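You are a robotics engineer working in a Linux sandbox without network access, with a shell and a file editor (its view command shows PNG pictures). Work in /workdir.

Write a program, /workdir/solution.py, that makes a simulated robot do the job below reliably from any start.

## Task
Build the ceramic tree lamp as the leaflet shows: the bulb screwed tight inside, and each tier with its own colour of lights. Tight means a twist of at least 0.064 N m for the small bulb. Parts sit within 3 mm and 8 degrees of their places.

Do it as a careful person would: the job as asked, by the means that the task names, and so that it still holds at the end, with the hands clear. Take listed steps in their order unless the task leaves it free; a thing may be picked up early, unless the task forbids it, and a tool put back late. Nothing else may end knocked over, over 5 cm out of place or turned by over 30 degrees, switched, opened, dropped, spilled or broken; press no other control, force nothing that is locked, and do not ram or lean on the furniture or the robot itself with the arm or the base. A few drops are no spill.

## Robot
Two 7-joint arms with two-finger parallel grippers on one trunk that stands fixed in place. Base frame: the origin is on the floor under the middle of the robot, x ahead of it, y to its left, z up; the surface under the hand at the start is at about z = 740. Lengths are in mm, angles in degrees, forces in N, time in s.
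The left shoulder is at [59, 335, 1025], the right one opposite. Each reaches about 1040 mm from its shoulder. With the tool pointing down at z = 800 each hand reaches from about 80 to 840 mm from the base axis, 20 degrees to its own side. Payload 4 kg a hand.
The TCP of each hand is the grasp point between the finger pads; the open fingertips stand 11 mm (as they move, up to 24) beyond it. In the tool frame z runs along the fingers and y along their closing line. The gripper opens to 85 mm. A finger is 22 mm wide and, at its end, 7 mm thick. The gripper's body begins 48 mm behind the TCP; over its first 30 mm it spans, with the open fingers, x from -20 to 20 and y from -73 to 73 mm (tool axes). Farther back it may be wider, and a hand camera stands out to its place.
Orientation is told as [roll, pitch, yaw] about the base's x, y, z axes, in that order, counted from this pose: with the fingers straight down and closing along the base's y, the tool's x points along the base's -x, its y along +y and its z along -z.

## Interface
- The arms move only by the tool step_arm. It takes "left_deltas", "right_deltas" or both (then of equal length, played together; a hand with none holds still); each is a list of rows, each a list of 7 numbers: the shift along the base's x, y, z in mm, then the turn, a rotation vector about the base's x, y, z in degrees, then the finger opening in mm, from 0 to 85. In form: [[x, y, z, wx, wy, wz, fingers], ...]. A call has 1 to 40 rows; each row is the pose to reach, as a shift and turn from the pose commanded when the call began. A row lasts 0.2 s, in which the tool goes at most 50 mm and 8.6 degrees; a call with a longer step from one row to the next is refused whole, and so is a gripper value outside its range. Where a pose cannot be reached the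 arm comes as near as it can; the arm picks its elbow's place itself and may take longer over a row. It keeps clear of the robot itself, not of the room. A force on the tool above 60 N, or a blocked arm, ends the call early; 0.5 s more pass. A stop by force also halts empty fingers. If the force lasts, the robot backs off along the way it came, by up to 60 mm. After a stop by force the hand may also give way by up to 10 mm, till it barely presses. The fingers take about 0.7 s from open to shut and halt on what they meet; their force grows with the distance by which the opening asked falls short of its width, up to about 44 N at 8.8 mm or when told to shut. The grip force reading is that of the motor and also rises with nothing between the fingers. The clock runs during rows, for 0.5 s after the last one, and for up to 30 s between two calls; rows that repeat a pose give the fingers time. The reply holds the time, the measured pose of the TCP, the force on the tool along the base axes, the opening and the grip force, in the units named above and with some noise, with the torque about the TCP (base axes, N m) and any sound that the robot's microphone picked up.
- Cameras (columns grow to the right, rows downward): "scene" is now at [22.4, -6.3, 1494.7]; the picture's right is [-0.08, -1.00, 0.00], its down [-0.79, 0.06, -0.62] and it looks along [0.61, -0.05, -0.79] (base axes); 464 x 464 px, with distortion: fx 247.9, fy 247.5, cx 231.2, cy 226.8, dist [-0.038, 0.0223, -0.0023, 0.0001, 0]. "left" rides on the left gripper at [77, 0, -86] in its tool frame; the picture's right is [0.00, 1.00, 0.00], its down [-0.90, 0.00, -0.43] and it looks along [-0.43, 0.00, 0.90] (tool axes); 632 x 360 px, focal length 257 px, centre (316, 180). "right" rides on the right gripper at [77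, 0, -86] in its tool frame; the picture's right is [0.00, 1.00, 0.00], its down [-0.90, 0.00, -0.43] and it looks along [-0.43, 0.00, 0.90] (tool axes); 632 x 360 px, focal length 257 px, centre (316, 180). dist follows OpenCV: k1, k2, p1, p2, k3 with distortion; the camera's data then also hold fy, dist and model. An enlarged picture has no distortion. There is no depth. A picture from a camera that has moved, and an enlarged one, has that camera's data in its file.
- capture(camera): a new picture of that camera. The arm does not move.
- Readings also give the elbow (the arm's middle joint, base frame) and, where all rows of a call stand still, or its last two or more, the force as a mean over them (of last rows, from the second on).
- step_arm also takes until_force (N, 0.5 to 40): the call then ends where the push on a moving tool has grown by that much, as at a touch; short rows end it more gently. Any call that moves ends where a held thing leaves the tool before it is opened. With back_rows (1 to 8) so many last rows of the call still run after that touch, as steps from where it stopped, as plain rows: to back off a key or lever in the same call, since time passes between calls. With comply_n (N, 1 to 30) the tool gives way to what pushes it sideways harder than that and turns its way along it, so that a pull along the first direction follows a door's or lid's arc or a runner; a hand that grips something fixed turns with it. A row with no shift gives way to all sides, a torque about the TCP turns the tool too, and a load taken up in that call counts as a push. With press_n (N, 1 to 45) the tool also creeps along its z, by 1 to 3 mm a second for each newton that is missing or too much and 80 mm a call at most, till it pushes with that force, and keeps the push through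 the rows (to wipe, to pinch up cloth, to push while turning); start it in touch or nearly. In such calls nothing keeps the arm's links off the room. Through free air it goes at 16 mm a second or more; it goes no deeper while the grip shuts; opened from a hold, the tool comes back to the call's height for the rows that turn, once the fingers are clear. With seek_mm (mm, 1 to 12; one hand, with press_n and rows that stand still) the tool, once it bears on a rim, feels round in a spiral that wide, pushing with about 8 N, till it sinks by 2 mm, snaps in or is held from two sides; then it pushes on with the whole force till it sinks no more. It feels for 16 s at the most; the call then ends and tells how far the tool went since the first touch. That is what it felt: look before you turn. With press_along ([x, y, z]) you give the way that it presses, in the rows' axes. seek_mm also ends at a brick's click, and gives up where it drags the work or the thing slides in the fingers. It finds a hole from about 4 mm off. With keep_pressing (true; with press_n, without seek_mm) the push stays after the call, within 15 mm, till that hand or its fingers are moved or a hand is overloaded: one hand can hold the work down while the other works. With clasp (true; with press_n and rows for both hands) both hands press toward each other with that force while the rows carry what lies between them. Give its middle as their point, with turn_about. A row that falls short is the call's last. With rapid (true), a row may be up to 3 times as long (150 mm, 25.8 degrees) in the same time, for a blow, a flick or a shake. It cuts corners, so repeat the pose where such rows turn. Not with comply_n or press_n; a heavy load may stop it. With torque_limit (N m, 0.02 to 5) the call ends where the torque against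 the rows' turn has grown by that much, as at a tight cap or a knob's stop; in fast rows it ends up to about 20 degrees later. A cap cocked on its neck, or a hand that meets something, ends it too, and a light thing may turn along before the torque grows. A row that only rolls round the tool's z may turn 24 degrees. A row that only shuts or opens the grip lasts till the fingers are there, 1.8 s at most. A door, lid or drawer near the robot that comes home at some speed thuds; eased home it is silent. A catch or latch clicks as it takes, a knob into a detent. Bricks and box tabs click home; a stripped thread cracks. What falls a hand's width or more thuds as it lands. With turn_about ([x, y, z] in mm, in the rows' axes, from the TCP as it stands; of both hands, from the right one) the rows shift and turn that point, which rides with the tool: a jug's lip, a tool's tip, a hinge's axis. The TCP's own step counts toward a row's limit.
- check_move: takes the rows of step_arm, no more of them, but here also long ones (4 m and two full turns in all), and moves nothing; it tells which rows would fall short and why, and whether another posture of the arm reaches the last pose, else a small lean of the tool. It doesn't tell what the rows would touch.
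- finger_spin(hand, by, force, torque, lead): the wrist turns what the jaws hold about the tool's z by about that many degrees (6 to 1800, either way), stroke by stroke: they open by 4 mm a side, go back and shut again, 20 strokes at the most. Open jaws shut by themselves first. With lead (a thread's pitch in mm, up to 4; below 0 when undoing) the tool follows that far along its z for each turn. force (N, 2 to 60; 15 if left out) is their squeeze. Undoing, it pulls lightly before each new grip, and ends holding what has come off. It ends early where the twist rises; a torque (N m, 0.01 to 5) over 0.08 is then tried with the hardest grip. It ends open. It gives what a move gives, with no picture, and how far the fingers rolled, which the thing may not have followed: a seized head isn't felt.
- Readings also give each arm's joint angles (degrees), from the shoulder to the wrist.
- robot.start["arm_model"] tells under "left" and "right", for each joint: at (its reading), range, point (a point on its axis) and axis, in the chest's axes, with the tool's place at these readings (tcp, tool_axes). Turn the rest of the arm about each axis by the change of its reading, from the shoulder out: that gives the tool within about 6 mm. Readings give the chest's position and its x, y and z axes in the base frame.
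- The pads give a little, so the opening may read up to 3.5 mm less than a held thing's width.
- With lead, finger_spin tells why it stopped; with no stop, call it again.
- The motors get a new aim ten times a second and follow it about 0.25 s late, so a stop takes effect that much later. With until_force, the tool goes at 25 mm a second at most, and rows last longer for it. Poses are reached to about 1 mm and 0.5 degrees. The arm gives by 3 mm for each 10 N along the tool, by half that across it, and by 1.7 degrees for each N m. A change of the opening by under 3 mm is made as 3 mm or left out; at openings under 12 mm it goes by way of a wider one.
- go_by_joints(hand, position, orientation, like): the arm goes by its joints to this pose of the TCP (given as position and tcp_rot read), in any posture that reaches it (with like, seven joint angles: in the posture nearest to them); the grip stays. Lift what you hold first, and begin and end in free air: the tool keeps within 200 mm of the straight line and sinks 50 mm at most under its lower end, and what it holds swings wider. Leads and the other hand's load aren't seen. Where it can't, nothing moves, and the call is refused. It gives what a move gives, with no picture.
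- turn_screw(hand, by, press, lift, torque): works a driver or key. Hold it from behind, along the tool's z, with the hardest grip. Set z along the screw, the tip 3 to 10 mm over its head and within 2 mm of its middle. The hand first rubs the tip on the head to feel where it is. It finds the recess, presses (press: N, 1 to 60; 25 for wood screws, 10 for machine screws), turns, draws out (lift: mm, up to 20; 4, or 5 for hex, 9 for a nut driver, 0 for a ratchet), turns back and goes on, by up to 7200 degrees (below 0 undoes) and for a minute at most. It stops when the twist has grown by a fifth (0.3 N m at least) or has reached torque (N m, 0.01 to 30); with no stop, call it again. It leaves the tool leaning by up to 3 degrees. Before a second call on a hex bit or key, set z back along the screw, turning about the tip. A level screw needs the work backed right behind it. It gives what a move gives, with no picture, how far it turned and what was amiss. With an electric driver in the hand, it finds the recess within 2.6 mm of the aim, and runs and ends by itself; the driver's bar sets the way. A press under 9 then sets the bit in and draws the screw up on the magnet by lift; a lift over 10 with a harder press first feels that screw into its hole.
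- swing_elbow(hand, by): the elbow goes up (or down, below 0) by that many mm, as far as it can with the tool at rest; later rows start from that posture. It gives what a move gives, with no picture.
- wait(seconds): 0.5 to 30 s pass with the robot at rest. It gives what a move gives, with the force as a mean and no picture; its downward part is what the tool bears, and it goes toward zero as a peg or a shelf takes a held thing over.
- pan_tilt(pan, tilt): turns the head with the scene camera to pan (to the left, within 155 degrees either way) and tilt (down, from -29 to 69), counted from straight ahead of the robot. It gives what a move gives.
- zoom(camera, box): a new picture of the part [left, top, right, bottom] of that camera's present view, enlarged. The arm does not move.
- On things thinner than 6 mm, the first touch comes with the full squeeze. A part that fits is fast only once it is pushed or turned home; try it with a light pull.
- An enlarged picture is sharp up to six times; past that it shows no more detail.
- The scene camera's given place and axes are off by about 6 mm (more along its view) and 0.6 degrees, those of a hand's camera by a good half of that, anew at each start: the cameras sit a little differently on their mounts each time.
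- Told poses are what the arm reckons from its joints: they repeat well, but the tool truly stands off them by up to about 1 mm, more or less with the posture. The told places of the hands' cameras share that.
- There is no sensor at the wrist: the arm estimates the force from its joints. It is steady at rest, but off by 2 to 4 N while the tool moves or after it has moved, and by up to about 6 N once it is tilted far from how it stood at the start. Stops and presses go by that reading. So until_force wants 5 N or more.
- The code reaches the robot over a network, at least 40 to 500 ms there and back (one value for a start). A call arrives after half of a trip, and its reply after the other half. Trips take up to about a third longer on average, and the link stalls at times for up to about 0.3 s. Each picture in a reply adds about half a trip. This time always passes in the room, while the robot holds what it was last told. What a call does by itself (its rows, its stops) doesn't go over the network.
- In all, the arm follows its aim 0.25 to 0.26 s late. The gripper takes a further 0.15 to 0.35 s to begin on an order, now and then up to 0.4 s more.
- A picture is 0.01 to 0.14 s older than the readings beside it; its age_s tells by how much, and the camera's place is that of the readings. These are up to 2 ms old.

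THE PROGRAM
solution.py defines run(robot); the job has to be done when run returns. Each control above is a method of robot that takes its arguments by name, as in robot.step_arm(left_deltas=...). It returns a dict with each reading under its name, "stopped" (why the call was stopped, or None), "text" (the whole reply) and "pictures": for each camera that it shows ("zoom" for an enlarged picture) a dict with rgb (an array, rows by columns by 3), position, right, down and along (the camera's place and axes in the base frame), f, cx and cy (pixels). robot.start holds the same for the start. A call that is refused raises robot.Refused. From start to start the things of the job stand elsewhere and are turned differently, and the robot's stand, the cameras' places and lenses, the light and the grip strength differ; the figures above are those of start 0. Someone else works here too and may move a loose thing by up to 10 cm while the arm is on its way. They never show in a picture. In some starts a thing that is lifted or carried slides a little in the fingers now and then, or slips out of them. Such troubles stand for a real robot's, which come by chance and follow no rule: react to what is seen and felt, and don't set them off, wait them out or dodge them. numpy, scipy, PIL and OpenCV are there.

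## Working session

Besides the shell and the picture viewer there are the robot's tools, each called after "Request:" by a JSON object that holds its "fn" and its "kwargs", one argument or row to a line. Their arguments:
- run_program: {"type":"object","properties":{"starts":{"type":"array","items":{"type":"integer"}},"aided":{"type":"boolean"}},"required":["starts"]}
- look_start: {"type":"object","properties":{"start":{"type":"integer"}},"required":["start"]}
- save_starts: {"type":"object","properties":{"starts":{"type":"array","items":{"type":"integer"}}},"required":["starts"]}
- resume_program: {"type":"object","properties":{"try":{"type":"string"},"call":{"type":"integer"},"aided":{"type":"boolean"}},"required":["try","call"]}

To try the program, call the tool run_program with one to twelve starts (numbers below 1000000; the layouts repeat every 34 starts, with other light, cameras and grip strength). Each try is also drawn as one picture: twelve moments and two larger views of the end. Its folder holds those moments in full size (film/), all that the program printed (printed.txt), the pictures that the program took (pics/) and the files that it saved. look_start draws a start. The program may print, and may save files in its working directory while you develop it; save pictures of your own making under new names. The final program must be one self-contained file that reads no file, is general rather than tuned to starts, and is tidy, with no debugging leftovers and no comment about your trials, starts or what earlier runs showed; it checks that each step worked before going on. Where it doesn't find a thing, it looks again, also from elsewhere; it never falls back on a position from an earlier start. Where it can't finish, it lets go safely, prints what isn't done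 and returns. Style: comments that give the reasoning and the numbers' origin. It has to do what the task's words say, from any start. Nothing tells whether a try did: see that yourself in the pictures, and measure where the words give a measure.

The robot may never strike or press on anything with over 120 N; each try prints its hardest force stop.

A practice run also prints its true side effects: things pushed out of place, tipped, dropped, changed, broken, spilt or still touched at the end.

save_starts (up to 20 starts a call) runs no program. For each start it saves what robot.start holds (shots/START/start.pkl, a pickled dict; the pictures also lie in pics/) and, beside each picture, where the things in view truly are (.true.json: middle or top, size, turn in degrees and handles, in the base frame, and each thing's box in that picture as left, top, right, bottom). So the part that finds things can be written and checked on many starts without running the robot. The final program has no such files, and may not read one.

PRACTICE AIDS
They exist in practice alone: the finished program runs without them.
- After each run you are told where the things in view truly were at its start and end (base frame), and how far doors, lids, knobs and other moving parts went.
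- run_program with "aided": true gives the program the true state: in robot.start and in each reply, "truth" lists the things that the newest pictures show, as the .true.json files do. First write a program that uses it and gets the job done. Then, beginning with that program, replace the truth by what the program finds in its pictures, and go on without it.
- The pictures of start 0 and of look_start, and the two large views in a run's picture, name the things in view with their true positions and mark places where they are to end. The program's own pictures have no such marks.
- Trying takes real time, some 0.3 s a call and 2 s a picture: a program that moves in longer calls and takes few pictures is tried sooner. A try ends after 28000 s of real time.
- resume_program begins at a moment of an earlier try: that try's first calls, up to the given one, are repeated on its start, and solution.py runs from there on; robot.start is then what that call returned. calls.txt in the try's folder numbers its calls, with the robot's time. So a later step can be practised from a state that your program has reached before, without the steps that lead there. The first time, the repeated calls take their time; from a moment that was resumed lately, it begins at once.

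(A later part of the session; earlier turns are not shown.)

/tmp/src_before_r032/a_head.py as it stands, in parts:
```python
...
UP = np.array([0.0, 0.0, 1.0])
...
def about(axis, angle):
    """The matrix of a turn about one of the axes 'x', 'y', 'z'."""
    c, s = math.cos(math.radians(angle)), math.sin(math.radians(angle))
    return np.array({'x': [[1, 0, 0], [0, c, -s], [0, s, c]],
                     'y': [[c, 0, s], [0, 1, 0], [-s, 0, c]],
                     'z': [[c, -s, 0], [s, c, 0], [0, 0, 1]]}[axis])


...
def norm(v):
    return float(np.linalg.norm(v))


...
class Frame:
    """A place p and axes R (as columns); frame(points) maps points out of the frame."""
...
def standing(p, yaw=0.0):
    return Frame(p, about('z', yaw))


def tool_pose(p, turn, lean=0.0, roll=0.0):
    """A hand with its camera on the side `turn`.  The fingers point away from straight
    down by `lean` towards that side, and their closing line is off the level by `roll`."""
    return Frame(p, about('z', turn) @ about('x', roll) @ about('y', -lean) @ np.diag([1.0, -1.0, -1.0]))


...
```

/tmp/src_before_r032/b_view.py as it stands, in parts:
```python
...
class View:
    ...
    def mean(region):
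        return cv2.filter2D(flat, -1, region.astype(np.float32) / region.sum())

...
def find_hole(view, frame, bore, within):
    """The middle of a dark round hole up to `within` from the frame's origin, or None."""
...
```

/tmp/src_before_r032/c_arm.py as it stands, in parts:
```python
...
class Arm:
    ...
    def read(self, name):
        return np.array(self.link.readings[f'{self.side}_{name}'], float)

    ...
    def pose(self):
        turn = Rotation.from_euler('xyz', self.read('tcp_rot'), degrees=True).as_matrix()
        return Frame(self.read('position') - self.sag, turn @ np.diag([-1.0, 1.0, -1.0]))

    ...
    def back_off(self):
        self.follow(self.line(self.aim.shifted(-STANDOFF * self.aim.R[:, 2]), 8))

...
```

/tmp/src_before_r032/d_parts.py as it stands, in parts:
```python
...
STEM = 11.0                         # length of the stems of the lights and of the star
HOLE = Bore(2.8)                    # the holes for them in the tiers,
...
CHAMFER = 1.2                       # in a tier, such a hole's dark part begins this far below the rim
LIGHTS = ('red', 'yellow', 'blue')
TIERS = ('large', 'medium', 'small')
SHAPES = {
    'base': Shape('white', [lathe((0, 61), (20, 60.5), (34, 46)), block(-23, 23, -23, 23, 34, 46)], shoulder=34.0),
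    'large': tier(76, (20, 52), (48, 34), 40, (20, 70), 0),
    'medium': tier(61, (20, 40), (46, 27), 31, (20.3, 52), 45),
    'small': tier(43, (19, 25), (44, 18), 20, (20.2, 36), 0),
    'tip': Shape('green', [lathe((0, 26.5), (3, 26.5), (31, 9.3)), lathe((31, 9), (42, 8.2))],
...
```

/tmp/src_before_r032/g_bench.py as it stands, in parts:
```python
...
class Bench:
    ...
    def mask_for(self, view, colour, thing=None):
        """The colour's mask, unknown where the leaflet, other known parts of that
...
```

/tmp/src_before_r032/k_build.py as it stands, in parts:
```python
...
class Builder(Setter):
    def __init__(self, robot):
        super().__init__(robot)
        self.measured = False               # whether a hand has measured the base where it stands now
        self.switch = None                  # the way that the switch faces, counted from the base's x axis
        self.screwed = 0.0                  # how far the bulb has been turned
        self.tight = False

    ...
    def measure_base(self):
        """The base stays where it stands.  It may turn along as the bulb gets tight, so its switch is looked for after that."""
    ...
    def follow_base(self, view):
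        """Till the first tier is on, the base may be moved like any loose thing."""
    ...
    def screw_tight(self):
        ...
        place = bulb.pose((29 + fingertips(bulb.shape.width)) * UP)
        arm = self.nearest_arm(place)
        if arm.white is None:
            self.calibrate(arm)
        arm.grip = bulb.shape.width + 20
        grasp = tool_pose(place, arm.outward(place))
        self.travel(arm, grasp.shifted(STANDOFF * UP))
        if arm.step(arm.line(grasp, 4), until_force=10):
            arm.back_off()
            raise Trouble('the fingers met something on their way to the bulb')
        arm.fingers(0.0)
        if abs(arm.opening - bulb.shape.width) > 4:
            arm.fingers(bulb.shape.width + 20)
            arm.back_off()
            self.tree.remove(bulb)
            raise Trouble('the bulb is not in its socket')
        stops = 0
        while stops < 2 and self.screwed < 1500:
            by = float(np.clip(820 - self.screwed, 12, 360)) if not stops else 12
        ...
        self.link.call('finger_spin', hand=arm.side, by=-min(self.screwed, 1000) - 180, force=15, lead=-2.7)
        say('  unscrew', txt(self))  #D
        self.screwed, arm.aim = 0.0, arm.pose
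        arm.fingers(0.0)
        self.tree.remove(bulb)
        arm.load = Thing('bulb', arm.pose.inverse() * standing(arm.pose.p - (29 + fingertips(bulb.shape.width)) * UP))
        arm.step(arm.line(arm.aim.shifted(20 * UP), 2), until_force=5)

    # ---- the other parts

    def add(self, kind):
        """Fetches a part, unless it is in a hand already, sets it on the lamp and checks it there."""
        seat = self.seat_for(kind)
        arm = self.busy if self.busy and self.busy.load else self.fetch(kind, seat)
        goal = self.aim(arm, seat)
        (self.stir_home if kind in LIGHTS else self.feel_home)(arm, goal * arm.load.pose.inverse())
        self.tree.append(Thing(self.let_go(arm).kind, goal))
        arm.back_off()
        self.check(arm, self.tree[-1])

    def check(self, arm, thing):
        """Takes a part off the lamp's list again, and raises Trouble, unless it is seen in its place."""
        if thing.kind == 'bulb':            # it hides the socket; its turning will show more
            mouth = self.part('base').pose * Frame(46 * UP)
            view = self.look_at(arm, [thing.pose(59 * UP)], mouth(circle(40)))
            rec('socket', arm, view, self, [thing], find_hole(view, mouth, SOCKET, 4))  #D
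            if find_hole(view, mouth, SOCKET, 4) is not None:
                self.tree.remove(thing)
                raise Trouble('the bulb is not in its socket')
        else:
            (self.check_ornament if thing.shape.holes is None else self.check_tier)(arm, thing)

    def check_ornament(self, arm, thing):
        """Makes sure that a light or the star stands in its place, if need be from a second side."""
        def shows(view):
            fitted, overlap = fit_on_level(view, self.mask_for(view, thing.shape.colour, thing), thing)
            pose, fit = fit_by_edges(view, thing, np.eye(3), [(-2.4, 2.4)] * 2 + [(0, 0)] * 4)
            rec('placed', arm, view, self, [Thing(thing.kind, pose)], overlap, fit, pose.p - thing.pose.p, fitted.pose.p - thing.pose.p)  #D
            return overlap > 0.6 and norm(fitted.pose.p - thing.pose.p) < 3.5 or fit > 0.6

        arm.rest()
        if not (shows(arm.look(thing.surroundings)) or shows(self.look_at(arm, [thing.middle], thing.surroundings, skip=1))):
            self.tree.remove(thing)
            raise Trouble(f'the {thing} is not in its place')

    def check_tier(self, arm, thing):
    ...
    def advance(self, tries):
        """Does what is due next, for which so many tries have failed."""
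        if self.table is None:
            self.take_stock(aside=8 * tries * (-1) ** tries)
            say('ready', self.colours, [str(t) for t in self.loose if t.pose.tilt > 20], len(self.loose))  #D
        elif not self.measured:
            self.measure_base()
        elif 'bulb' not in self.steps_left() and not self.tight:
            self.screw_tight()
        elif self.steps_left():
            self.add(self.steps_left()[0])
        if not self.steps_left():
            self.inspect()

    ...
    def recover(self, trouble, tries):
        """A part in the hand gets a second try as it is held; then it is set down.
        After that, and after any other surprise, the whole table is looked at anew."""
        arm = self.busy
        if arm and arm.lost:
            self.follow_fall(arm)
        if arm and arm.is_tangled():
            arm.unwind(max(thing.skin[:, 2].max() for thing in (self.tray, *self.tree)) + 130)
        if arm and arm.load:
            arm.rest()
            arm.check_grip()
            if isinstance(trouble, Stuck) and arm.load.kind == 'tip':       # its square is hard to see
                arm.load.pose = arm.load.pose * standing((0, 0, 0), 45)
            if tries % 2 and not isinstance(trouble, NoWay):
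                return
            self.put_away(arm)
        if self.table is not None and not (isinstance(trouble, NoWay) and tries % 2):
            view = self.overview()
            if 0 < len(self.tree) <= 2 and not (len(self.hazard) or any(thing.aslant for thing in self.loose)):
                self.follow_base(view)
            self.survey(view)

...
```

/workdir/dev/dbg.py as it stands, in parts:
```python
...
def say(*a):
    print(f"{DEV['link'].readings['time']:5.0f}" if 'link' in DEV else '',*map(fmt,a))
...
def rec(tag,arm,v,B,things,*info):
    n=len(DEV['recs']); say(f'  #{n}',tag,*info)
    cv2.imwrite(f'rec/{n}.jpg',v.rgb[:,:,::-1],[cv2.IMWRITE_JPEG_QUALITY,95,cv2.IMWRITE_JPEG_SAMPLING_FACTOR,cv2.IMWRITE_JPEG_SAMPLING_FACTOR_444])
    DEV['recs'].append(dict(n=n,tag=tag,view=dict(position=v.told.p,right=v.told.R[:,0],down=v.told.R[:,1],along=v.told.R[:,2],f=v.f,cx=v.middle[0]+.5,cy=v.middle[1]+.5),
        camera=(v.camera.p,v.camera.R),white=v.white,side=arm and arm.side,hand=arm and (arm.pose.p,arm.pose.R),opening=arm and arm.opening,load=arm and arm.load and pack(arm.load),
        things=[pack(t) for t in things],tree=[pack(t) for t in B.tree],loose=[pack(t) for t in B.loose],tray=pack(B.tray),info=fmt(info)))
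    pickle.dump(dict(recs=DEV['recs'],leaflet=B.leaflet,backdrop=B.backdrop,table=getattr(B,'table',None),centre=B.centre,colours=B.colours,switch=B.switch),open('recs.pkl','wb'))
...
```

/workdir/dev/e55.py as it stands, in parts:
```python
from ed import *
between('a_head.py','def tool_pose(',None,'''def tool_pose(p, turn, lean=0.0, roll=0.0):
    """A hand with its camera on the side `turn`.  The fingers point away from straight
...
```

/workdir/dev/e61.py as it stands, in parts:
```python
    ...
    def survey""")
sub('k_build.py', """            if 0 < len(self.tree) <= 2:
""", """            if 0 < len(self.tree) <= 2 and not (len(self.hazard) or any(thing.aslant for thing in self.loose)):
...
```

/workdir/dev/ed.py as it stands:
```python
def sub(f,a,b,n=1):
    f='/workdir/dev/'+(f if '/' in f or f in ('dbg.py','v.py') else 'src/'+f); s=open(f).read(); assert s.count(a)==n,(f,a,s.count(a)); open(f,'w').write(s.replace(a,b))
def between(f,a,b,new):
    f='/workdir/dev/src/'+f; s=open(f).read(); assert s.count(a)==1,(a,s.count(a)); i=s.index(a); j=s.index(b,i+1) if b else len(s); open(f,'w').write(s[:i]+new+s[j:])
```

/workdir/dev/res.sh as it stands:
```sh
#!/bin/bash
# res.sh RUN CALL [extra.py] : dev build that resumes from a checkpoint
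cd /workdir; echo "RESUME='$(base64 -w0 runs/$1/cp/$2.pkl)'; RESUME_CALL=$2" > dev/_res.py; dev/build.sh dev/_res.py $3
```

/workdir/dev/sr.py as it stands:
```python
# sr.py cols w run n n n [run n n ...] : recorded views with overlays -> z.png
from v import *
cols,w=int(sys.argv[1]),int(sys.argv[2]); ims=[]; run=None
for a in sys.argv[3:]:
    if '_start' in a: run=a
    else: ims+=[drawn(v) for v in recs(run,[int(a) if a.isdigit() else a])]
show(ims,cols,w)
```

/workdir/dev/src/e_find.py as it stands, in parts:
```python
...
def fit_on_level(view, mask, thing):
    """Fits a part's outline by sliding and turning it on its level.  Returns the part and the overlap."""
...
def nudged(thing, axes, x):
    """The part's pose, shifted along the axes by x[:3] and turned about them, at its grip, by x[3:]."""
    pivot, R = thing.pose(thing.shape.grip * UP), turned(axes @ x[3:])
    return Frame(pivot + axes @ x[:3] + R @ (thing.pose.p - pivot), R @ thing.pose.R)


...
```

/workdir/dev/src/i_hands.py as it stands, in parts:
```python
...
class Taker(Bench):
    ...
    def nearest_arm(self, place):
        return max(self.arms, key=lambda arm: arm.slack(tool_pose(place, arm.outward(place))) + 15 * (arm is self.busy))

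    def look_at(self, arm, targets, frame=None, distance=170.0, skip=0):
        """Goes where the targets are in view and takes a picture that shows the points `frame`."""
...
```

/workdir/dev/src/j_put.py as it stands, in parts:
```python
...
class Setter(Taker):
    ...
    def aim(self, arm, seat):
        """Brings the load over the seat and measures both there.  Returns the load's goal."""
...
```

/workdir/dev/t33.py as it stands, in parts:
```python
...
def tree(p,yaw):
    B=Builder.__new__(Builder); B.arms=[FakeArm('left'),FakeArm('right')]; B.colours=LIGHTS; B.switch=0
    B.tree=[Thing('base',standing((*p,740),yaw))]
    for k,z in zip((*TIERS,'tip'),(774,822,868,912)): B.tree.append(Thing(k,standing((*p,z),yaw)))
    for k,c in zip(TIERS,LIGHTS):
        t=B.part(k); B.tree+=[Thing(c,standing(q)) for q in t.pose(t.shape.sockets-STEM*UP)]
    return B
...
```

```bash
cd /workdir; cat > dev/t82.py <<'E'
import glob,re,numpy as np
for f in sorted(glob.glob('/workdir/runs/0[23]*/log.txt')):
    L=open(f).read().split('\n')
    for i,l in enumerate(L):
        if 'slipped out' in l and l.startswith('Trying') and not any('DROP ' in x and 'plan' not in x for x in L[max(0,i-8):i]):
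            take=next((x for x in L[i::-1] if ' take ' in x),''); put=next((x for x in L[i:max(0,i-9):-1] if ' put ' in x),''); g=next((x for x in L[i::-1] if ' gripped ' in x),'')
            stop=next((x for x in L[i:max(0,i-6):-1] if 'STOP' in x),'')
            P=lambda s,k:re.findall(r'\[(.*?)\]',s)[k] if re.findall(r'\[(.*?)\]',s) else None
            print(f.split('/')[-2],l[18:30],'grip t',g.split()[:1],'at',P(take,-1),'| slip t',L[i+1].split()[0],P(L[i+1],0),'| to',P(put,0),'|','built' if any('is built' in x for x in L) else 'NOT')
E
python3 dev/t82.py; sed -n 34,60p runs/034_start387/log.txt | cut -c1-170
```

```text
025_start219 blue light h grip t ['1182'] at 679.8 246.2 771.7 | slip t 1186 681.4 244.5 801.6 | to None | NOT
025_start230 bulb has sli grip t ['2414'] at 602.1 -291.7 770.6 | slip t 2652 630.7 -133.7 866.0 | to None | NOT
027_start353 small tier h grip t ['704'] at 399.3 -368.2 810.5 | slip t 711 661.4 -246.8 964.4 | to 661.8 -246.6 868.0 | NOT
029_start341 medium tier  grip t ['466'] at 556.0 -350.3 811.8 | slip t 470 556.3 -350.4 842.0 | to None | built
029_start343 blue light h grip t ['1001'] at 525.8 -107.9 788.6 | slip t 1008 681.7 -152.2 946.4 | to 683.0 -151.5 878.3 | NOT
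029_start351 large tier h grip t ['419'] at 522.0 443.0 812.8 | slip t 423 523.2 442.7 842.6 | to None | built
029_start367 large tier h grip t ['370'] at 556.0 433.6 812.8 | slip t 376 516.9 257.0 924.3 | to 517.8 256.8 774.0 | NOT
030_start375 large tier h grip t ['317'] at 858.2 -84.3 812.1 | slip t 322 857.4 -86.7 928.1 | to 727.6 -219.8 774.0 | NOT
031_start391 bulb has sli grip t ['176'] at 795.4 203.7 771.1 | slip t 179 793.8 203.6 801.3 | to None | NOT
032_start398 blue light h grip t ['938'] at 446.8 -72.0 778.1 | slip t 944 554.6 -121.2 987.7 | to 677.1 -179.3 877.2 | built
032_start399 medium tier  grip t ['467'] at 504.0 -227.4 811.8 | slip t 470 504.3 -227.5 926.9 | to 618.5 -117.5 822.0 | built
032_start402 small tier h grip t ['952'] at 418.4 -266.2 810.5 | slip t 955 418.8 -266.6 840.4 | to None | built
034_start387 blue light h grip t ['1430'] at 340.8 -252.3 778.1 | slip t 1436 441.5 -262.8 971.4 | to 679.8 -244.1 877.2 | NOT
  907   #19 hover 2 [0.3 0.1 -0.4] [0.0 -0.3 0.0] 32.00
  913   feel [0.0 0.0 0.0] stopped in row 10 (right hand) 8.95 [1.1 1.1 1.0] 32.00
  916   feel [1.7 0.0 0.0] stopped in row 7 (right hand): 9.35 [-0.4 0.6 0.4] 32.00
  921   feel [-1.7 0.0 0.0] stopped in row 9 (right hand): 9.05 [1.7 1.1 1.0] 32.00
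  925   feel [0.9 1.5 0.0] stopped in row 9 (right hand): 8.35 [0.8 -0.1 0.8] 32.00
  929   feel [-0.9 -1.5 0.0] stopped in row 5 (right hand): 11.95 [-0.6 -0.9 0.6] 32.00
  934   feel [-0.8 1.5 0.0] stopped in row 12 (right hand) 7.75 [-0.1 -1.2 1.1] 32.00
  938   feel [0.8 -1.5 0.0] stopped in row 7 (right hand): 9.45 [1.0 -0.1 0.5] 32.00
  942   feel [3.4 0.0 0.0] stopped in row 7 (right hand): 9.75 [-0.3 0.6 -0.4] 32.00
  946   feel [2.8 2.0 0.0] stopped in row 5 (right hand): 12.05 [1.2 -1.5 -0.3] 32.00
  950   feel [1.1 3.2 0.0] stopped in row 10 (right hand) 8.65 [0.7 -1.5 0.3] 32.00
  954   feel [-1.1 3.2 0.0] stopped in row 7 (right hand): 8.75 [1.6 -1.5 -1.0] 32.00
  959   feel [-2.8 2.0 0.0] stopped in row 9 (right hand): 9.15 [2.0 -1.1 -0.4] 32.00
  962   feel [-3.4 0.0 0.0] stopped in row 6 (right hand): 11.95 [0.9 0.0 0.0] 32.00
  966   feel [-2.8 -2.0 0.0] stopped in row 8 (right hand): 11.85 [0.8 -1.4 -0.4] 32.00
  970   feel [-1.1 -3.2 0.0] stopped in row 8 (right hand): 11.75 [1.6 -1.4 0.1] 32.00
  974   feel [1.1 -3.2 0.0] stopped in row 6 (right hand): 11.85 [-0.2 -1.2 0.2] 32.00
  978   feel [2.8 -2.0 0.0] stopped in row 8 (right hand): 12.05 [0.2 -2.4 1.2] 32.00
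Trying again: the medium tier does not go home.
  980 TROUBLE ([651.3 -226.5 909.1] 32.00)
  981 == step medium after call 500
  981 put medium tier [653.4 -219.6 822.0] [43.9 23.8 0.0]
  984   #20 hover 2 [0.4 -0.2 -0.2] [-0.1 -0.4 -0.1] 32.00
  989   feel [0.0 0.0 0.0] stopped in row 10 (right hand) 9.04 [1.2 -0.4 0.1] 32.00
  993   feel [1.7 0.0 0.0] stopped in row 7 (right hand): 9.34 [0.0 1.5 -0.1] 32.00
  998   feel [-1.7 0.0 0.0] stopped in row 9 (right hand): 9.94 [0.7 0.6 -0.3] 32.00
 1002   feel [0.9 1.5 0.0] stopped in row 10 (right hand) 8.34 [0.7 0.3 0.1] 32.00
```

```bash
cd /workdir; sed -n 60,100p runs/034_start387/log.txt | grep -v feel | cut -c1-170; grep -c feel runs/034_start387/log.txt;  cd dev; python3 sr.py 3 620 034_start387 0 1 2 13 16 19
```

```text
Trying again: the medium tier does not go home.
 1056 TROUBLE ([650.8 -226.5 908.4] 32.00)
 1057 put medium tier [542.8 -350.4 740.0] [45.1 23.4 0.1]
 1061   #21 hover 2 [0.7 -0.0 -0.3] [-0.0 -0.7 -0.0] 32.00
 1076   #22 over 12
 1076 == step medium after call 575
 1076 take medium tier right 0.84 [315.2 0.0 -0.0] [543.6 -350.6 811.8] 31 16.00
 1087   #23 wide
 1087   #24 close (0.85 True) [-0.3 0.4 0.0] -0.08
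 1098   #25 gripped 2 [0.1 0.2 -0.0] [0.0 0.0 -0.1] 32.00
 1100 put medium tier [653.4 -219.6 822.0] [313.9 -0.3 -0.1]
 1104   #26 hover 2 [-0.9 -0.2 0.1] [-0.1 0.9 0.0] 32.00
 1129   #27 seated 4 [0.5 1.3 -0.1] 0.18 [0.5 1.3 0.0] -0.38
 1129 == step yellow after call 605
 1129 take yellow light right 0.85 [345.1 0.0 -0.0] [532.0 -460.0 780.2] 12.40 16.00
 1135   #28 wide
 1135   #29 close (0.91 False) [-0.2 -0.1 0.0] 0.00
 1142   #30 gripped 0.65 [-0.6 0.0 0.0] [0.0 0.0 0.0] 12.50
 1144 put yellow light [705.9 -219.6 831.3] [0.2 0.6 -0.1]
 1150   #31 hover 0.77 [0.0 0.0 0.2] [0.0 0.0 0.0] 12.50
 1150   #32 mouth [-0.2 0.0 0.0]
 1158   #33 deep None [0.3 0.0 1.1] [-0.4 0.6 1.6]
42
```

View /workdir/dev/z.png

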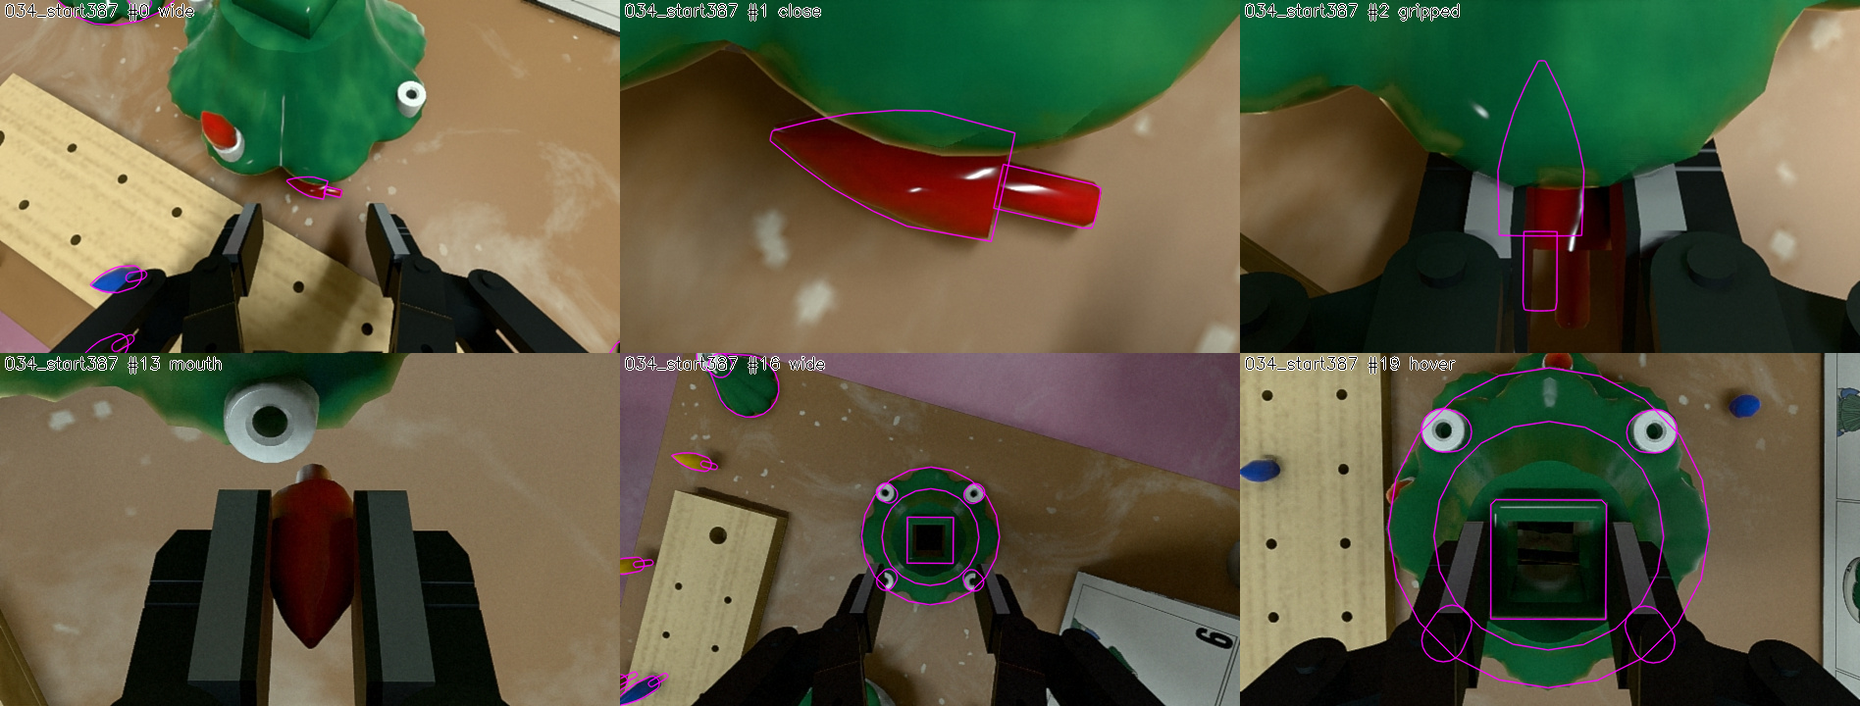

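```bash
cd /workdir/dev; grep -n "def find_hole" -A32 src/b_view.py | head -60; grep -n "def find_pattern" -A36 src/b_view.py; grep -n "def fit_outline" -A30 src/b_view.py; grep -h " mouth \[" ../runs/032_*/log.txt | python3 -c "
import sys,re,numpy as np
a=np.array([np.linalg.norm(np.array(re.search(r'\[(.*?)\]',l)[1].split(),float)) for l in sys.stdin]); print(len(a),np.percentile(a,[50,90,97,100]))"
```

```text
153:def find_hole(view, frame, bore, within):
154-    """The middle of a dark round hole up to `within` from the frame's origin, or None."""
155-    step = bore.radius / 5
156-    grid = plane_grid(frame, within + 2 * bore.radius, step)
157-    score = hole_map(view, view.pale, grid, step, bore.radius) * (np.linalg.norm(grid - frame.p, axis=-1) <= within)
158-    if score.max() < 0.25:
159-        return None
160-    rough = Frame(grid.reshape(-1, 3)[score.argmax()], frame.R)
161-    middle = fit_ring(view, rough, bore.radius)
162-    if middle is None and bore.cap:                 # a glint may wipe out the hole's edge
163-        middle = fit_ring(view, rough, bore.cap, dark_inside=False)
164-    return middle
165-
166-
167-def fit_outline(view, mask, pieces, pose_of, spread):
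168-    """Fits the outline of convex pieces to a mask.  pose_of(x) is their pose for the unknowns
169-    x, which are expected within `spread` of 0.  Returns the pose and the overlap, 0 to 1."""
170-    first = pose_of(np.zeros(len(spread)))
171-    corners = view.project(first(np.vstack(pieces)))
172-    span = np.ptp(corners, axis=0).max()
173-    low = np.maximum(corners.min(0) - 0.3 * span, 0).astype(int)
174-    high = np.minimum(corners.max(0) + 0.3 * span, view.size).astype(int)
175-    if (high - low).min() < 4:
176-        return first, 0.0
177-    cell = max(1.0, span / 48)                      # 48 cells along the thing are plenty
178-    size = np.maximum(2, (high - low) / cell).astype(int)
179-    seen, hidden = (cv2.resize((mask[low[1]:high[1], low[0]:high[0]] == value).astype(np.float32), tuple(size),
180-                               interpolation=cv2.INTER_AREA) for value in (1, UNKNOWN))
181-    cells = (np.argwhere(hidden < 0.2)[:, ::-1] + 0.5) * (high - low) / size + low - 0.5
182-
183-    def depth(pose):
184-        """How far each cell lies outside the outline, in cells."""
185-        nearest = np.full(len(cells), np.inf)
232:def find_pattern(view, frame, half, bore, pattern, merit):
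233-    """Looks for a pattern of dark holes up to `half` from the frame, in its xy plane.  Of the
234-    poses that fit, the one with the most holes plus merit(pose) wins.  Returns it, fitted to the
235-    holes' exact middles, and those by their number in the pattern; or None and no holes."""
236-    spots = [fit_ring(view, standing(spot), bore.radius) for spot in dark_spots(view, view.pale, frame, half, bore.radius)]
237-    spots, apart = np.reshape([spot for spot in spots if spot is not None], (-1, 3)), cdist(pattern, pattern)
238-    pitch = apart[apart > 0].min()
239-    best, pose = 0, None
240-    for i, j in np.argwhere(abs(cdist(spots, spots) - pitch) < 1 + 0.04 * pitch):
241-        for k, m in np.argwhere(abs(apart - pitch) < 0.1) if i < j else ():
242-            R = about('z', bearing(spots[j] - spots[i]) - bearing(pattern[m] - pattern[k]))
243-            trial = Frame((spots[i] + spots[j] - R @ (pattern[k] + pattern[m])) / 2, R)
244-            value = np.exp(-(cdist(trial(pattern), spots).min(1) / 5) ** 2).sum()
245-            if value + 3 > best and (value := value + merit(trial)) > best:
246-                best, pose = value, trial
247-    if pose is None:
248-        return None, {}
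249-    holes = {k: find_hole(view, standing(p), bore, 5) for k, p in enumerate(pose(pattern))}
250-    holes = {k: p for k, p in holes.items() if p is not None}
251-    if len(holes) < 2:
252-        return None, {}
253-    model, seen = pattern[list(holes)], np.array(list(holes.values()))
254-    a, b = (points[:, :2] @ (1, 1j) for points in (model - model.mean(0), seen - seen.mean(0)))
255-    R = about('z', np.angle(np.vdot(a, b), deg=True))
256-    return Frame(seen.mean(0) - R @ model.mean(0), R), holes
257-
258-
259-def blobs(mask, least):
260-    """The connected parts of a mask with at least that many pixels, as (u, v) lists, largest first."""
261-    count, labels, stats, _ = cv2.connectedComponentsWithStats(mask)
262-    large = sorted((i for i in range(1, count) if stats[i, 4] >= least), key=lambda i: -stats[i, 4])
263-    return [np.argwhere(labels == i)[:, ::-1] for i in large]
264-
265-
266-def filled(mask):
267-    """The mask without its holes."""
268-    outlines, _ = cv2.findContours(mask, cv2.RETR_EXTERNAL, cv2.CHAIN_APPROX_SIMPLE)
167:def fit_outline(view, mask, pieces, pose_of, spread):
168-    """Fits the outline of convex pieces to a mask.  pose_of(x) is their pose for the unknowns
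169-    x, which are expected within `spread` of 0.  Returns the pose and the overlap, 0 to 1."""
170-    first = pose_of(np.zeros(len(spread)))
171-    corners = view.project(first(np.vstack(pieces)))
172-    span = np.ptp(corners, axis=0).max()
173-    low = np.maximum(corners.min(0) - 0.3 * span, 0).astype(int)
174-    high = np.minimum(corners.max(0) + 0.3 * span, view.size).astype(int)
175-    if (high - low).min() < 4:
176-        return first, 0.0
177-    cell = max(1.0, span / 48)                      # 48 cells along the thing are plenty
178-    size = np.maximum(2, (high - low) / cell).astype(int)
179-    seen, hidden = (cv2.resize((mask[low[1]:high[1], low[0]:high[0]] == value).astype(np.float32), tuple(size),
180-                               interpolation=cv2.INTER_AREA) for value in (1, UNKNOWN))
181-    cells = (np.argwhere(hidden < 0.2)[:, ::-1] + 0.5) * (high - low) / size + low - 0.5
182-
183-    def depth(pose):
184-        """How far each cell lies outside the outline, in cells."""
185-        nearest = np.full(len(cells), np.inf)
186-        for piece in pieces:
187-            uv = view.project(pose(piece))
188-            hull = uv[cv2.convexHull(uv.astype(np.float32), returnPoints=False)[:, 0]]
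189-            sides = np.roll(hull, -1, 0) - hull
190-            normals = sides[:, ::-1] * (1, -1) / np.maximum(np.hypot(*sides.T), 1e-9)[:, None]
191-            nearest = np.minimum(nearest, (cells @ normals.T - (hull * normals).sum(1)).max(1))
192-        return nearest / cell
193-
194-    if len(cells) < 20:
195-        return first, 0.0
196-    x = np.zeros(len(spread))
197-    for blur in (3.0, 0.8):
173 [0.5        1.29612497 1.61245155 3.08706981]
```

```bash
cd /workdir/dev; cat > e69.py <<'E'
from ed import *
sub('b_view.py','''    model, seen = pattern[list(holes)], np.array(list(holes.values()))
    a, b = (points[:, :2] @ (1, 1j) for points in (model - model.mean(0), seen - seen.mean(0)))
    R = about('z', np.angle(np.vdot(a, b), deg=True))
    return Frame(seen.mean(0) - R @ model.mean(0), R), holes
''','''    return level_move(pattern[list(holes)], np.array(list(holes.values()))), holes
''')
sub('a_head.py','''def tool_pose(p, turn''','''def level_move(points, onto):
    """The shift and turn about z that best take the points onto the others."""
    a, b = (cloud[:, :2] @ (1, 1j) for cloud in (points - points.mean(0), onto - onto.mean(0)))
    R = about('z', np.angle(np.vdot(a, b), deg=True))
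    return Frame(onto.mean(0) - R @ points.mean(0), R)


def tool_pose(p, turn''')
sub('k_build.py',"# whether a hand has measured the base where it stands now","# whether a hand has measured the lamp where it stands now")
sub('k_build.py','''    # ---- the other parts

''','''    # ---- the other parts

    def measure_lamp(self):
        """The lamp may have been nudged.  The lights and the empty sockets of its top tier show how far."""
        self.measured = True
        tier = [thing for thing in self.tree if thing.kind in TIERS][-1]
        lights = [thing for thing in self.tree if thing.kind == self.colours[TIERS.index(tier.kind)]]
        places, depth, pairs = tier.pose(tier.shape.sockets - STEM * UP), (STEM - CHAMFER) * UP, []
        tops = places + SHAPES['red'].height * UP
        view = self.look_at(self.nearest_arm(tier.pose(90 * UP)), tops, np.vstack([tier.surroundings, tops]))
        for light in lights:
            fitted, overlap = fit_on_level(view, self.mask_for(view, light.kind, light), light)
            if overlap > 0.7:
                pairs.append((min(places, key=lambda place: norm(place - fitted.pose.p)), fitted.pose.p))
        for place in places:
            empty = all(norm(light.pose.p - place) > 15 for light in lights)
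            if empty and (hole := find_hole(view, standing(place + depth), HOLE, 12)) is not None:
                pairs.append((place, hole - depth))
        rec('lamp', self.busy, view, self, self.tree, [b - a for a, b in pairs])  #D
        if len(pairs) >= 3:
            before, now = np.array(pairs).transpose(1, 0, 2)
            move = level_move(before, now)
            if np.abs(move(before) - now).max() < 1.2 < np.abs(move(before) - before).max():    # more than the lights' play
                say('nudged', move(tier.pose.p) - tier.pose.p, move.yaw)  #D
                for thing in self.tree:
                    thing.pose = move * thing.pose
                for light in lights:
                    light.pose = standing(min(move(places), key=lambda place: norm(place - light.pose.p)))

''')
sub('k_build.py','''        goal = self.aim(arm, seat)
        (self.stir_home''','''        goal = self.aim(arm, seat)
        nudged_lamp = all(norm(goal.p - pose.p) > 2.5 for pose in seat.poses)
        (self.stir_home''')
sub('k_build.py','''        arm.back_off()
        self.check(arm, self.tree[-1])
''','''        self.measured = not nudged_lamp
        arm.back_off()
        self.check(arm, self.tree[-1])
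''')
sub('k_build.py','''            self.measure_base()
''','''            (self.measure_lamp if len(self.tree) > 2 else self.measure_base)()
''')
sub('k_build.py','''            if 0 < len(self.tree) <= 2 and not (len(self.hazard) or any(thing.aslant for thing in self.loose)):
                self.follow_base(view)
''','''            if self.tree and not (len(self.hazard) or any(thing.aslant for thing in self.loose)):
                if len(self.tree) > 2:
                    self.measured = False
                else:
                    self.follow_base(view)
''')
sub('k_build.py','''        nudged_lamp = all(norm(goal.p - pose.p) > 2.5 for pose in seat.poses)
''','')
sub('k_build.py','''        self.measured = not nudged_lamp
''','''        self.measured = any(norm(goal.p - pose.p) < 2.5 for pose in seat.poses)     # else its hole was found off its place
''')
E
python3 e69.py; cd ..; dev/res.sh 031_start396 521; grep -n "== step" runs/031_start396/log.txt | tail -12
```

```text
152:  801 == step red after call 404
162:  833 == step red after call 427
172:  865 == step red after call 450
176:  881 == step red after call 461
180:  881 == step red after call 471
184:  881 == step red after call 481
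188:  881 == step red after call 491
192:  881 == step red after call 501
196:  881 == step red after call 511
200:  881 == step red after call 521
204:  881 == step red after call 531
208:  881 == step red after call 541
```

```bash
cd /workdir/dev; cat > e70.py <<'E'
from ed import *
sub('k_build.py','''        self.measured = any(norm(goal.p - pose.p) < 2.5 for pose in seat.poses)     # else its hole was found off its place
''','''        if kind in LIGHTS and all(norm(goal.p - pose.p) > 2.5 for pose in seat.poses):      # its hole was off its place
            self.measured = False
''')
sub('k_build.py','''        view = self.look_at(self.nearest_arm(tier.pose(90 * UP)), tops, np.vstack([tier.surroundings, tops]))
''','''        try:
            view = self.look_at(self.nearest_arm(tier.pose(90 * UP)), tops, np.vstack([tier.surroundings, tops]))
        except NoWay:
            return
''')
E
python3 e70.py; cd ..; dev/res.sh 031_start396 461
```

```text
(no output)
```

Request:
{"fn": "resume_program", "kwargs": {
  "try": "031_start396",
  "call": 461
}}

```text
start 396: the program ran to its end; ended at 1974 s after 654 calls; force stops 0; side effects: lamp yellow on the floor; lamp blue on the floor; picture: runs/035_start396/film.png
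truly, at the start (base frame, mm): lamp base middle [470.0, 255.0, 763.0], turned -90.0 degrees; large tree tier middle [504.0, 455.0, 770.0], turned 38.0 degrees; red twist light middle [403.0, 149.0, 758.0], turned -10.0 degrees; red twist light middle [349.0, 190.0, 765.0], turned -90.0 degrees; red twist light middle [541.0, 143.0, 758.0], turned 68.0 degrees; red twist light middle [249.0, 14.0, 758.0], turned -166.0 degrees; medium tree tier middle [497.0, -4.0, 769.0], turned -14.0 degrees; yellow twist light middle [306.0, 319.0, 765.0], turned -90.0 degrees; yellow twist light middle [608.0, 252.0, 758.0], turned -62.0 degrees; yellow twist light middle [258.0, 65.0, 758.0], turned 105.0 degrees; yellow twist light middle [267.0, 344.0, 758.0], turned 146.0 degrees; small tree tier middle [341.0, -29.0, 768.0], turned -47.0 degrees; blue twist light middle [585.0, 135.0, 758.0], turned 35.0 degrees; blue twist light middle [555.0, 296.0, 758.0], turned -56.0 degrees; blue twist light middle [267.0, 304.0, 758.0], turned -16.0 degrees; blue twist light middle [472.0, 166.0, 758.0], turned -61.0 degrees
truly, at the end (base frame, mm): lamp base middle [474.0, 266.0, 763.0], turned -128.0 degrees; large tree tier middle [474.0, 267.0, 804.0], turned 52.0 degrees; red twist light middle [420.0, 310.0, 801.0], turned -45.0 degrees; red twist light middle [517.0, 321.0, 801.0], turned -33.0 degrees; red twist light middle [529.0, 224.0, 801.0], turned 63.0 degrees; red twist light middle [431.0, 211.0, 801.0], turned 76.0 degrees; medium tree tier middle [474.0, 267.0, 851.0], turned -39.0 degrees; yellow twist light middle [479.0, 215.0, 849.0], turned -74.0 degrees; yellow twist light middle [469.0, 319.0, 849.0], turned -18.0 degrees; yellow twist light middle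 [423.0, 262.0, 849.0], turned 90.0 degrees; small tree tier middle [341.0, -29.0, 768.0], turned -47.0 degrees; blue twist light middle [585.0, 135.0, 758.0], turned 35.0 degrees; blue twist light middle [555.0, 296.0, 758.0], turned -56.0 degrees; blue twist light middle [472.0, 166.0, 758.0], turned -61.0 degrees; tree tip middle [349.0, 496.0, 761.0], turned 95.0 degrees; star middle [321.0, 93.0, 774.0], turned -89.0 degrees
```

```bash
cd /workdir; grep -v -e search -e " wide" runs/035_start396/log.txt | cut -c1-170 | head -130
```

```text
  884 == step red after call 461
  884 pull out
  884 take red light right 14.18 [359.4 40.0 -0.0] [389.4 258.7 765.0] 32.97 16.00
calibration right [-0.9  1.1 -6.9 -0.1  0.1  0.2  0.6  1.8  0.6 -0.1] [326.3 254.4 758.6] 66 0.17351464670943553
  938   #1 close (0.64 False) [-0.9 1.4 0.0] -2.40
  946   #2 gripped 0.19 [-2.4 -2.2 0.0] [0.0 0.0 0.0] 12.00
  948    HEARD heard: thud
  948 put red light [518.2 420.9 746.6] [45.0 40.1 0.2]
  952    HEARD heard: thud, thud, thud
  953   #3 hover 0.12 [0.0 1.1 -7.5] [0.0 0.0 0.0] 12.00
  960   feel [0.0 0.0 0.0] stopped in row 20 (right hand) -0.10 [-1.8 1.5 2.4] 12.00
  964 stopover; direct 18.37
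  964 take red light left 2.94 [45.0 0.0 -0.0] [531.7 434.3 769.3] 12.40 16.00
 1007   #5 close (0.90 False) [-0.2 0.1 0.0] -0.67
 1014   #6 gripped 0.44 [-1.3 0.7 0.0] [0.0 0.0 0.0] 12.70
 1016 put red light [421.2 97.2 746.6] [45.0 0.3 0.3]
 1021   #7 hover 0.44 [-0.0 0.5 1.5] [0.0 0.0 0.0] 12.70
 1028   feel [0.0 0.0 0.0] stopped in row 20 (left hand): -0.80 [-1.6 -0.2 -0.5] 12.70
 1032 take red light right 11.25 [45.0 -16.0 -0.0] [439.0 115.0 768.4] 12.40 16.00
 1048   #9 close (0.86 False) [-0.1 -0.1 0.0] 0.11
 1055   #10 gripped 0.38 [-0.7 0.3 0.0] [0.0 0.0 0.0] 11.20
 1057 put red light [305.4 190.3 747.0] [344.9 74.2 -0.0]
 1062    REACH (right hand out of reach, approached as far as the arm can: row 18 (row 18: the arm would meet the other arm; short by 10.0 mm and 6.0 degrees))
Trying again: the right arm stopped: out of reach.
 1063 TROUBLE ([303.1 186.7 839.3] 9.70)
 1064 == step red after call 539
 1064 put red light [434.0 203.6 783.0] [0.2 74.2 -0.0]
 1068   #11 hover 0.82 [1.9 -0.5 0.0] [0.0 1.5 -0.0] 9.70
 1068   #12 mouth None
 1070    REACH (right hand out of reach, approached as far as the arm can: row 4 (row 4: the arm would meet the other arm; short by 34.0 mm and 0.0 degrees))
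Trying again: the right arm stopped: out of reach.
 1071 TROUBLE ([392.2 230.3 839.3] 9.70)
 1072 put red light [415.8 98.3 746.6] [0.0 -14.3 0.2]
 1078   #13 hover 0.78 [0.0 0.3 0.3] [0.0 0.0 0.0] 9.70
 1085   feel [0.0 0.0 0.0] stopped in row 19 (right hand) 0.10 [-1.1 0.6 1.6] 9.70
 1093   #14 over 11
 1093 == step red after call 565
 1105   #15 lamp ([-2.8 -0.5 0.0] [7.3 9.8 0.0] [7.1 -1.0 0.0] [-3.6 8.3 0.0])
 1105 nudged [2.0 4.2 0.0] -5.85
 1105 == step red after call 568
 1105 take red light right 11.36 [360.0 -24.0 -0.0] [444.0 98.3 767.3] 12.40 16.00
 1119   #17 close (0.84 False) [-0.1 -0.2 0.0] 0.69
 1126   #18 gripped 0.40 [-1.2 -0.8 0.0] [0.0 0.0 0.0] 10.80
 1128 put red light [304.7 232.9 747.0] [344.9 65.9 0.0]
 1132    REACH (right hand out of reach, approached as far as the arm can: row 14 (row 14: the arm would meet the other arm; short by 7.0 mm and 3.0 degrees))
Trying again: the right arm stopped: out of reach.
 1133 TROUBLE ([326.3 203.9 834.4] 10.40)
 1134 == step red after call 583
 1134 put red light [430.3 212.0 783.0] [345.0 65.9 0.0]
 1135    REACH (right hand out of reach, approached as far as the arm can: row 3 (row 3: the arm would meet the other arm; short by 16.0 mm and 4.0 degrees))
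Trying again: the right arm stopped: out of reach.
 1136 TROUBLE ([331.0 205.3 841.7] 10.40)
 1138 put red light [347.7 189.9 747.0] [344.9 65.9 0.0]
 1139    REACH (right hand out of reach, approached as far as the arm can: row 1 (row 1: the arm would meet the other arm; short by 3.0 mm and 5.0 degrees))
Trying again: the right arm stopped: out of reach.
 1140 TROUBLE ([331.1 205.2 841.6] 10.40)
 1141 == step red after call 589
 1141 put red light [430.3 212.0 783.0] [120.0 65.9 0.0]
 1149   #19 hover 0.59 [2.8 0.4 0.0] [0.0 -0.5 -0.0] 10.40
 1149   #20 mouth [-0.6 0.0 0.0]
 1158   #21 deep None [-0.3 -0.1 0.7] [-3.6 1.0 2.2]
 1162   #22 placed 0.89 0.67 [1.4 -1.6 0.0] [1.1 -1.3 0.0]
 1162 == step medium after call 603
 1162 take medium tier left 0.78 [345.8 0.0 -0.0] [495.9 -5.0 811.8] 31 16.00
 1182 straighten right [25.1 34.1 79.5 97.3 157.5 -94.1 -144.4] [-23.0 17.5 2.0 95.8 -0.2 86.3 1.0]
 1189   #24 close (0.85 True) [1.1 0.6 0.0] -0.03
 1196   #25 gripped 2 [-0.3 0.1 -0.0] [-0.0 0.0 -0.5] 31.90
 1198 put medium tier [474.8 266.1 822.0] [321.0 0.1 -0.1]
 1202   #26 hover 2 [-0.0 -0.2 -0.5] [-0.1 0.0 -0.1] 31.90
 1208   feel [0.0 0.0 0.0] stopped in row 10 (left hand): 7.61 [-1.6 -0.8 -0.7] 31.90
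 1211   feel [1.7 0.0 0.0] stopped in row 5 (left hand):  9.71 [-1.9 -0.3 -0.7] 31.90
 1217   feel [-1.7 0.0 0.0] stopped in row 18 (left hand): -0.39 [-0.8 0.2 -1.1] 31.90
 1223   #27 seated 4 [-0.4 0.1 -0.2] 0.22 [-0.4 0.1 0.0] 0.36
 1223 == step yellow after call 634
 1223 take yellow light left 1.29 [224.9 0.0 -0.0] [609.8 251.6 780.2] 12.40 16.00
 1233   #29 close (0.94 False) [0.1 -0.2 0.0] 0.00
 1240   #30 gripped 0.58 [0.4 -0.8 0.0] [0.0 0.0 0.0] 12.30
 1242 put yellow light [469.1 317.9 831.3] [270.0 0.2 0.1]
 1247   #31 hover 0.73 [-0.2 0.0 0.3] [-0.0 0.5 0.0] 12.30
 1247   #32 mouth [-0.7 -0.4 0.0]
 1255   #33 deep None [-0.4 0.2 1.2] [-1.2 -0.6 0.8]
 1260   #34 placed 0.65 0.62 [-0.1 0.7 0.0] [-0.2 1.5 0.0]
 1260 == step yellow after call 658
 1260 take yellow light left 1.48 [344.9 0.0 -0.0] [257.3 65.5 780.2] 12.40 16.00
Trying again: something has been moved near the yellow light.
 1268 TROUBLE ([257.0 65.6 825.2] 28.30)
 1275   #36 over 8
 1275 == step yellow after call 673
 1287   #37 lamp ([0.0 -0.4 0.0] [1.0 0.1 0.0] [0.5 0.4 0.0] [0.7 -0.5 0.0])
 1287 == step yellow after call 676
 1287 take yellow light left 1.58 [14.9 0.0 -0.0] [257.4 65.5 780.2] 12.40 16.00
 1295   #39 close (0.95 False) [0.1 -0.0 0.0] 0.00
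 1302   #40 gripped 0.64 [-0.1 -0.1 0.0] [0.0 0.0 0.0] 12.70
 1303 put yellow light [422.7 260.9 831.3] [359.9 0.2 0.2]
 1307   #41 hover 0.80 [0.0 0.0 -0.5] [0.0 0.0 0.0] 12.70
 1307   #42 mouth [0.7 -0.4 0.0]
 1316   #43 deep None [-0.2 -0.0 0.9] [0.5 -1.7 0.4]
 1321   #44 placed 0.97 0.63 [0.2 0.2 0.0] [1.2 0.2 0.0]
 1321 == step yellow after call 699
 1321 take yellow light right 2.38 [74.9 4.0 -0.0] [295.1 317.5 788.6] 12.40 16.00
 1333   #46 close (0.87 False) [-0.0 -0.1 0.0] 0.00
 1340   #47 gripped 0.58 [-0.5 0.3 0.0] [0.0 0.0 0.0] 12.30
 1342 put yellow light [479.7 214.4 831.3] [90.2 3.9 -0.2]
 1347   #48 hover 0.81 [0.0 -0.3 -0.8] [0.0 0.0 0.0] 12.30
 1347   #49 mouth [-0.0 0.5 0.0]
 1355   #50 deep None [-0.4 -0.1 0.9] [0.6 1.3 1.0]
 1360   #51 placed 0.94 0.62 [-1.2 -0.2 0.0] [-1.4 0.6 0.0]
 1360 == step yellow after call 724
 1394   detour ([488.9 -71.2 998.1 106.3 8.0 -0.0] [477.2 313.5 1043.4 343.2 0.1 -0.0] [132.6 636.1 1010.0 76.3 -20.0 -0.0])
Trying again: no yellow light is in sight.
 1412 TROUBLE ([174.1 154.3 894.2] 21.30)
 1418   #59 over 6
 1418 == step yellow after call 763
 1428   #60 lamp ([0.6 0.2 0.0] [1.3 0.7 0.0] [-0.4 0.9 0.0] [0.3 0.1 0.0])
 1428 == step yellow after call 766
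 1452   detour ([488.9 -71.2 998.1 106.3 8.0 -0.0] [477.2 313.5 1043.4 343.2 0.1 -0.0] [132.6 636.1 1010.0 76.3 -20.0 -0.0])
Trying again: no yellow light is in sight.
 1471 TROUBLE ([174.8 153.6 894.5] 21.30)
 1478   #68 over 6
 1478 == step yellow after call 803
 1488   #69 lamp ([0.6 0.1 0.0] [1.3 0.7 0.0] [-0.6 1.0 0.0] [0.2 0.1 0.0])
 1488 == step yellow after call 806
 1512   detour ([488.9 -71.2 998.1 106.3 8.0 -0.0] [477.2 313.5 1043.4 343.2 0.1 -0.0] [132.6 636.1 1010.0 76.3 -20.0 -0.0])
Trying again: no yellow light is in sight.
 1530 TROUBLE ([175.0 153.5 894.3] 21.30)
 1537   #77 over 6
 1537 == step yellow after call 843
 1548   #78 lamp ([0.4 -0.0 0.0] [1.1 0.5 0.0] [-0.6 0.8 0.0] [0.1 -0.0 0.0])
 1548 == step yellow after call 846
 1574   detour ([488.9 -71.2 998.1 106.3 8.0 -0.0] [477.2 313.5 1043.4 343.2 0.1 -0.0] [132.6 636.1 1010.0 76.3 -20.0 -0.0])
```

```bash
cd /workdir; grep -H REACH runs/02[7-9]*/log.txt runs/03*/log.txt | sed 's/runs\///; s/\/log.txt//; s/hand out of reach, approached as far as the arm can//' | cut -c1-200 | awk '{k=$1; if(c[k]++<3) print}' | head -50
```

```text
028_start362:  352    REACH (left : row 1)
028_start362:  355    REACH (left : row 5 (row 5: joint 6, 7 at its end (1 is at the shoulder); short by 14.0 mm and 5.0 degrees))
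028_start362:  356    REACH (left : row 2 (row 2: joint 6, 7 at its end (1 is at the shoulder); short by 11.0 mm and 1.0 degrees))
028_start367:  349    REACH (left : row 9 (row 9: joint 6, 7 at its end (1 is at the shoulder); short by 4.0 mm and 9.0 degrees))
028_start367:  351    REACH (left : row 2 (row 2: joint 6, 7 at its end (1 is at the shoulder); short by 21.0 mm and 2.0 degrees))
028_start367:  352    REACH (left : row 1 (row 1: joint 6, 7 at its end (1 is at the shoulder); short by 11.0 mm and 1.0 degrees))
035_start396: 1062    REACH (right : row 18 (row 18: the arm would meet the other arm; short by 10.0 mm and 6.0 degrees))
035_start396: 1070    REACH (right : row 4 (row 4: the arm would meet the other arm; short by 34.0 mm and 0.0 degrees))
035_start396: 1132    REACH (right : row 14 (row 14: the arm would meet the other arm; short by 7.0 mm and 3.0 degrees))
```

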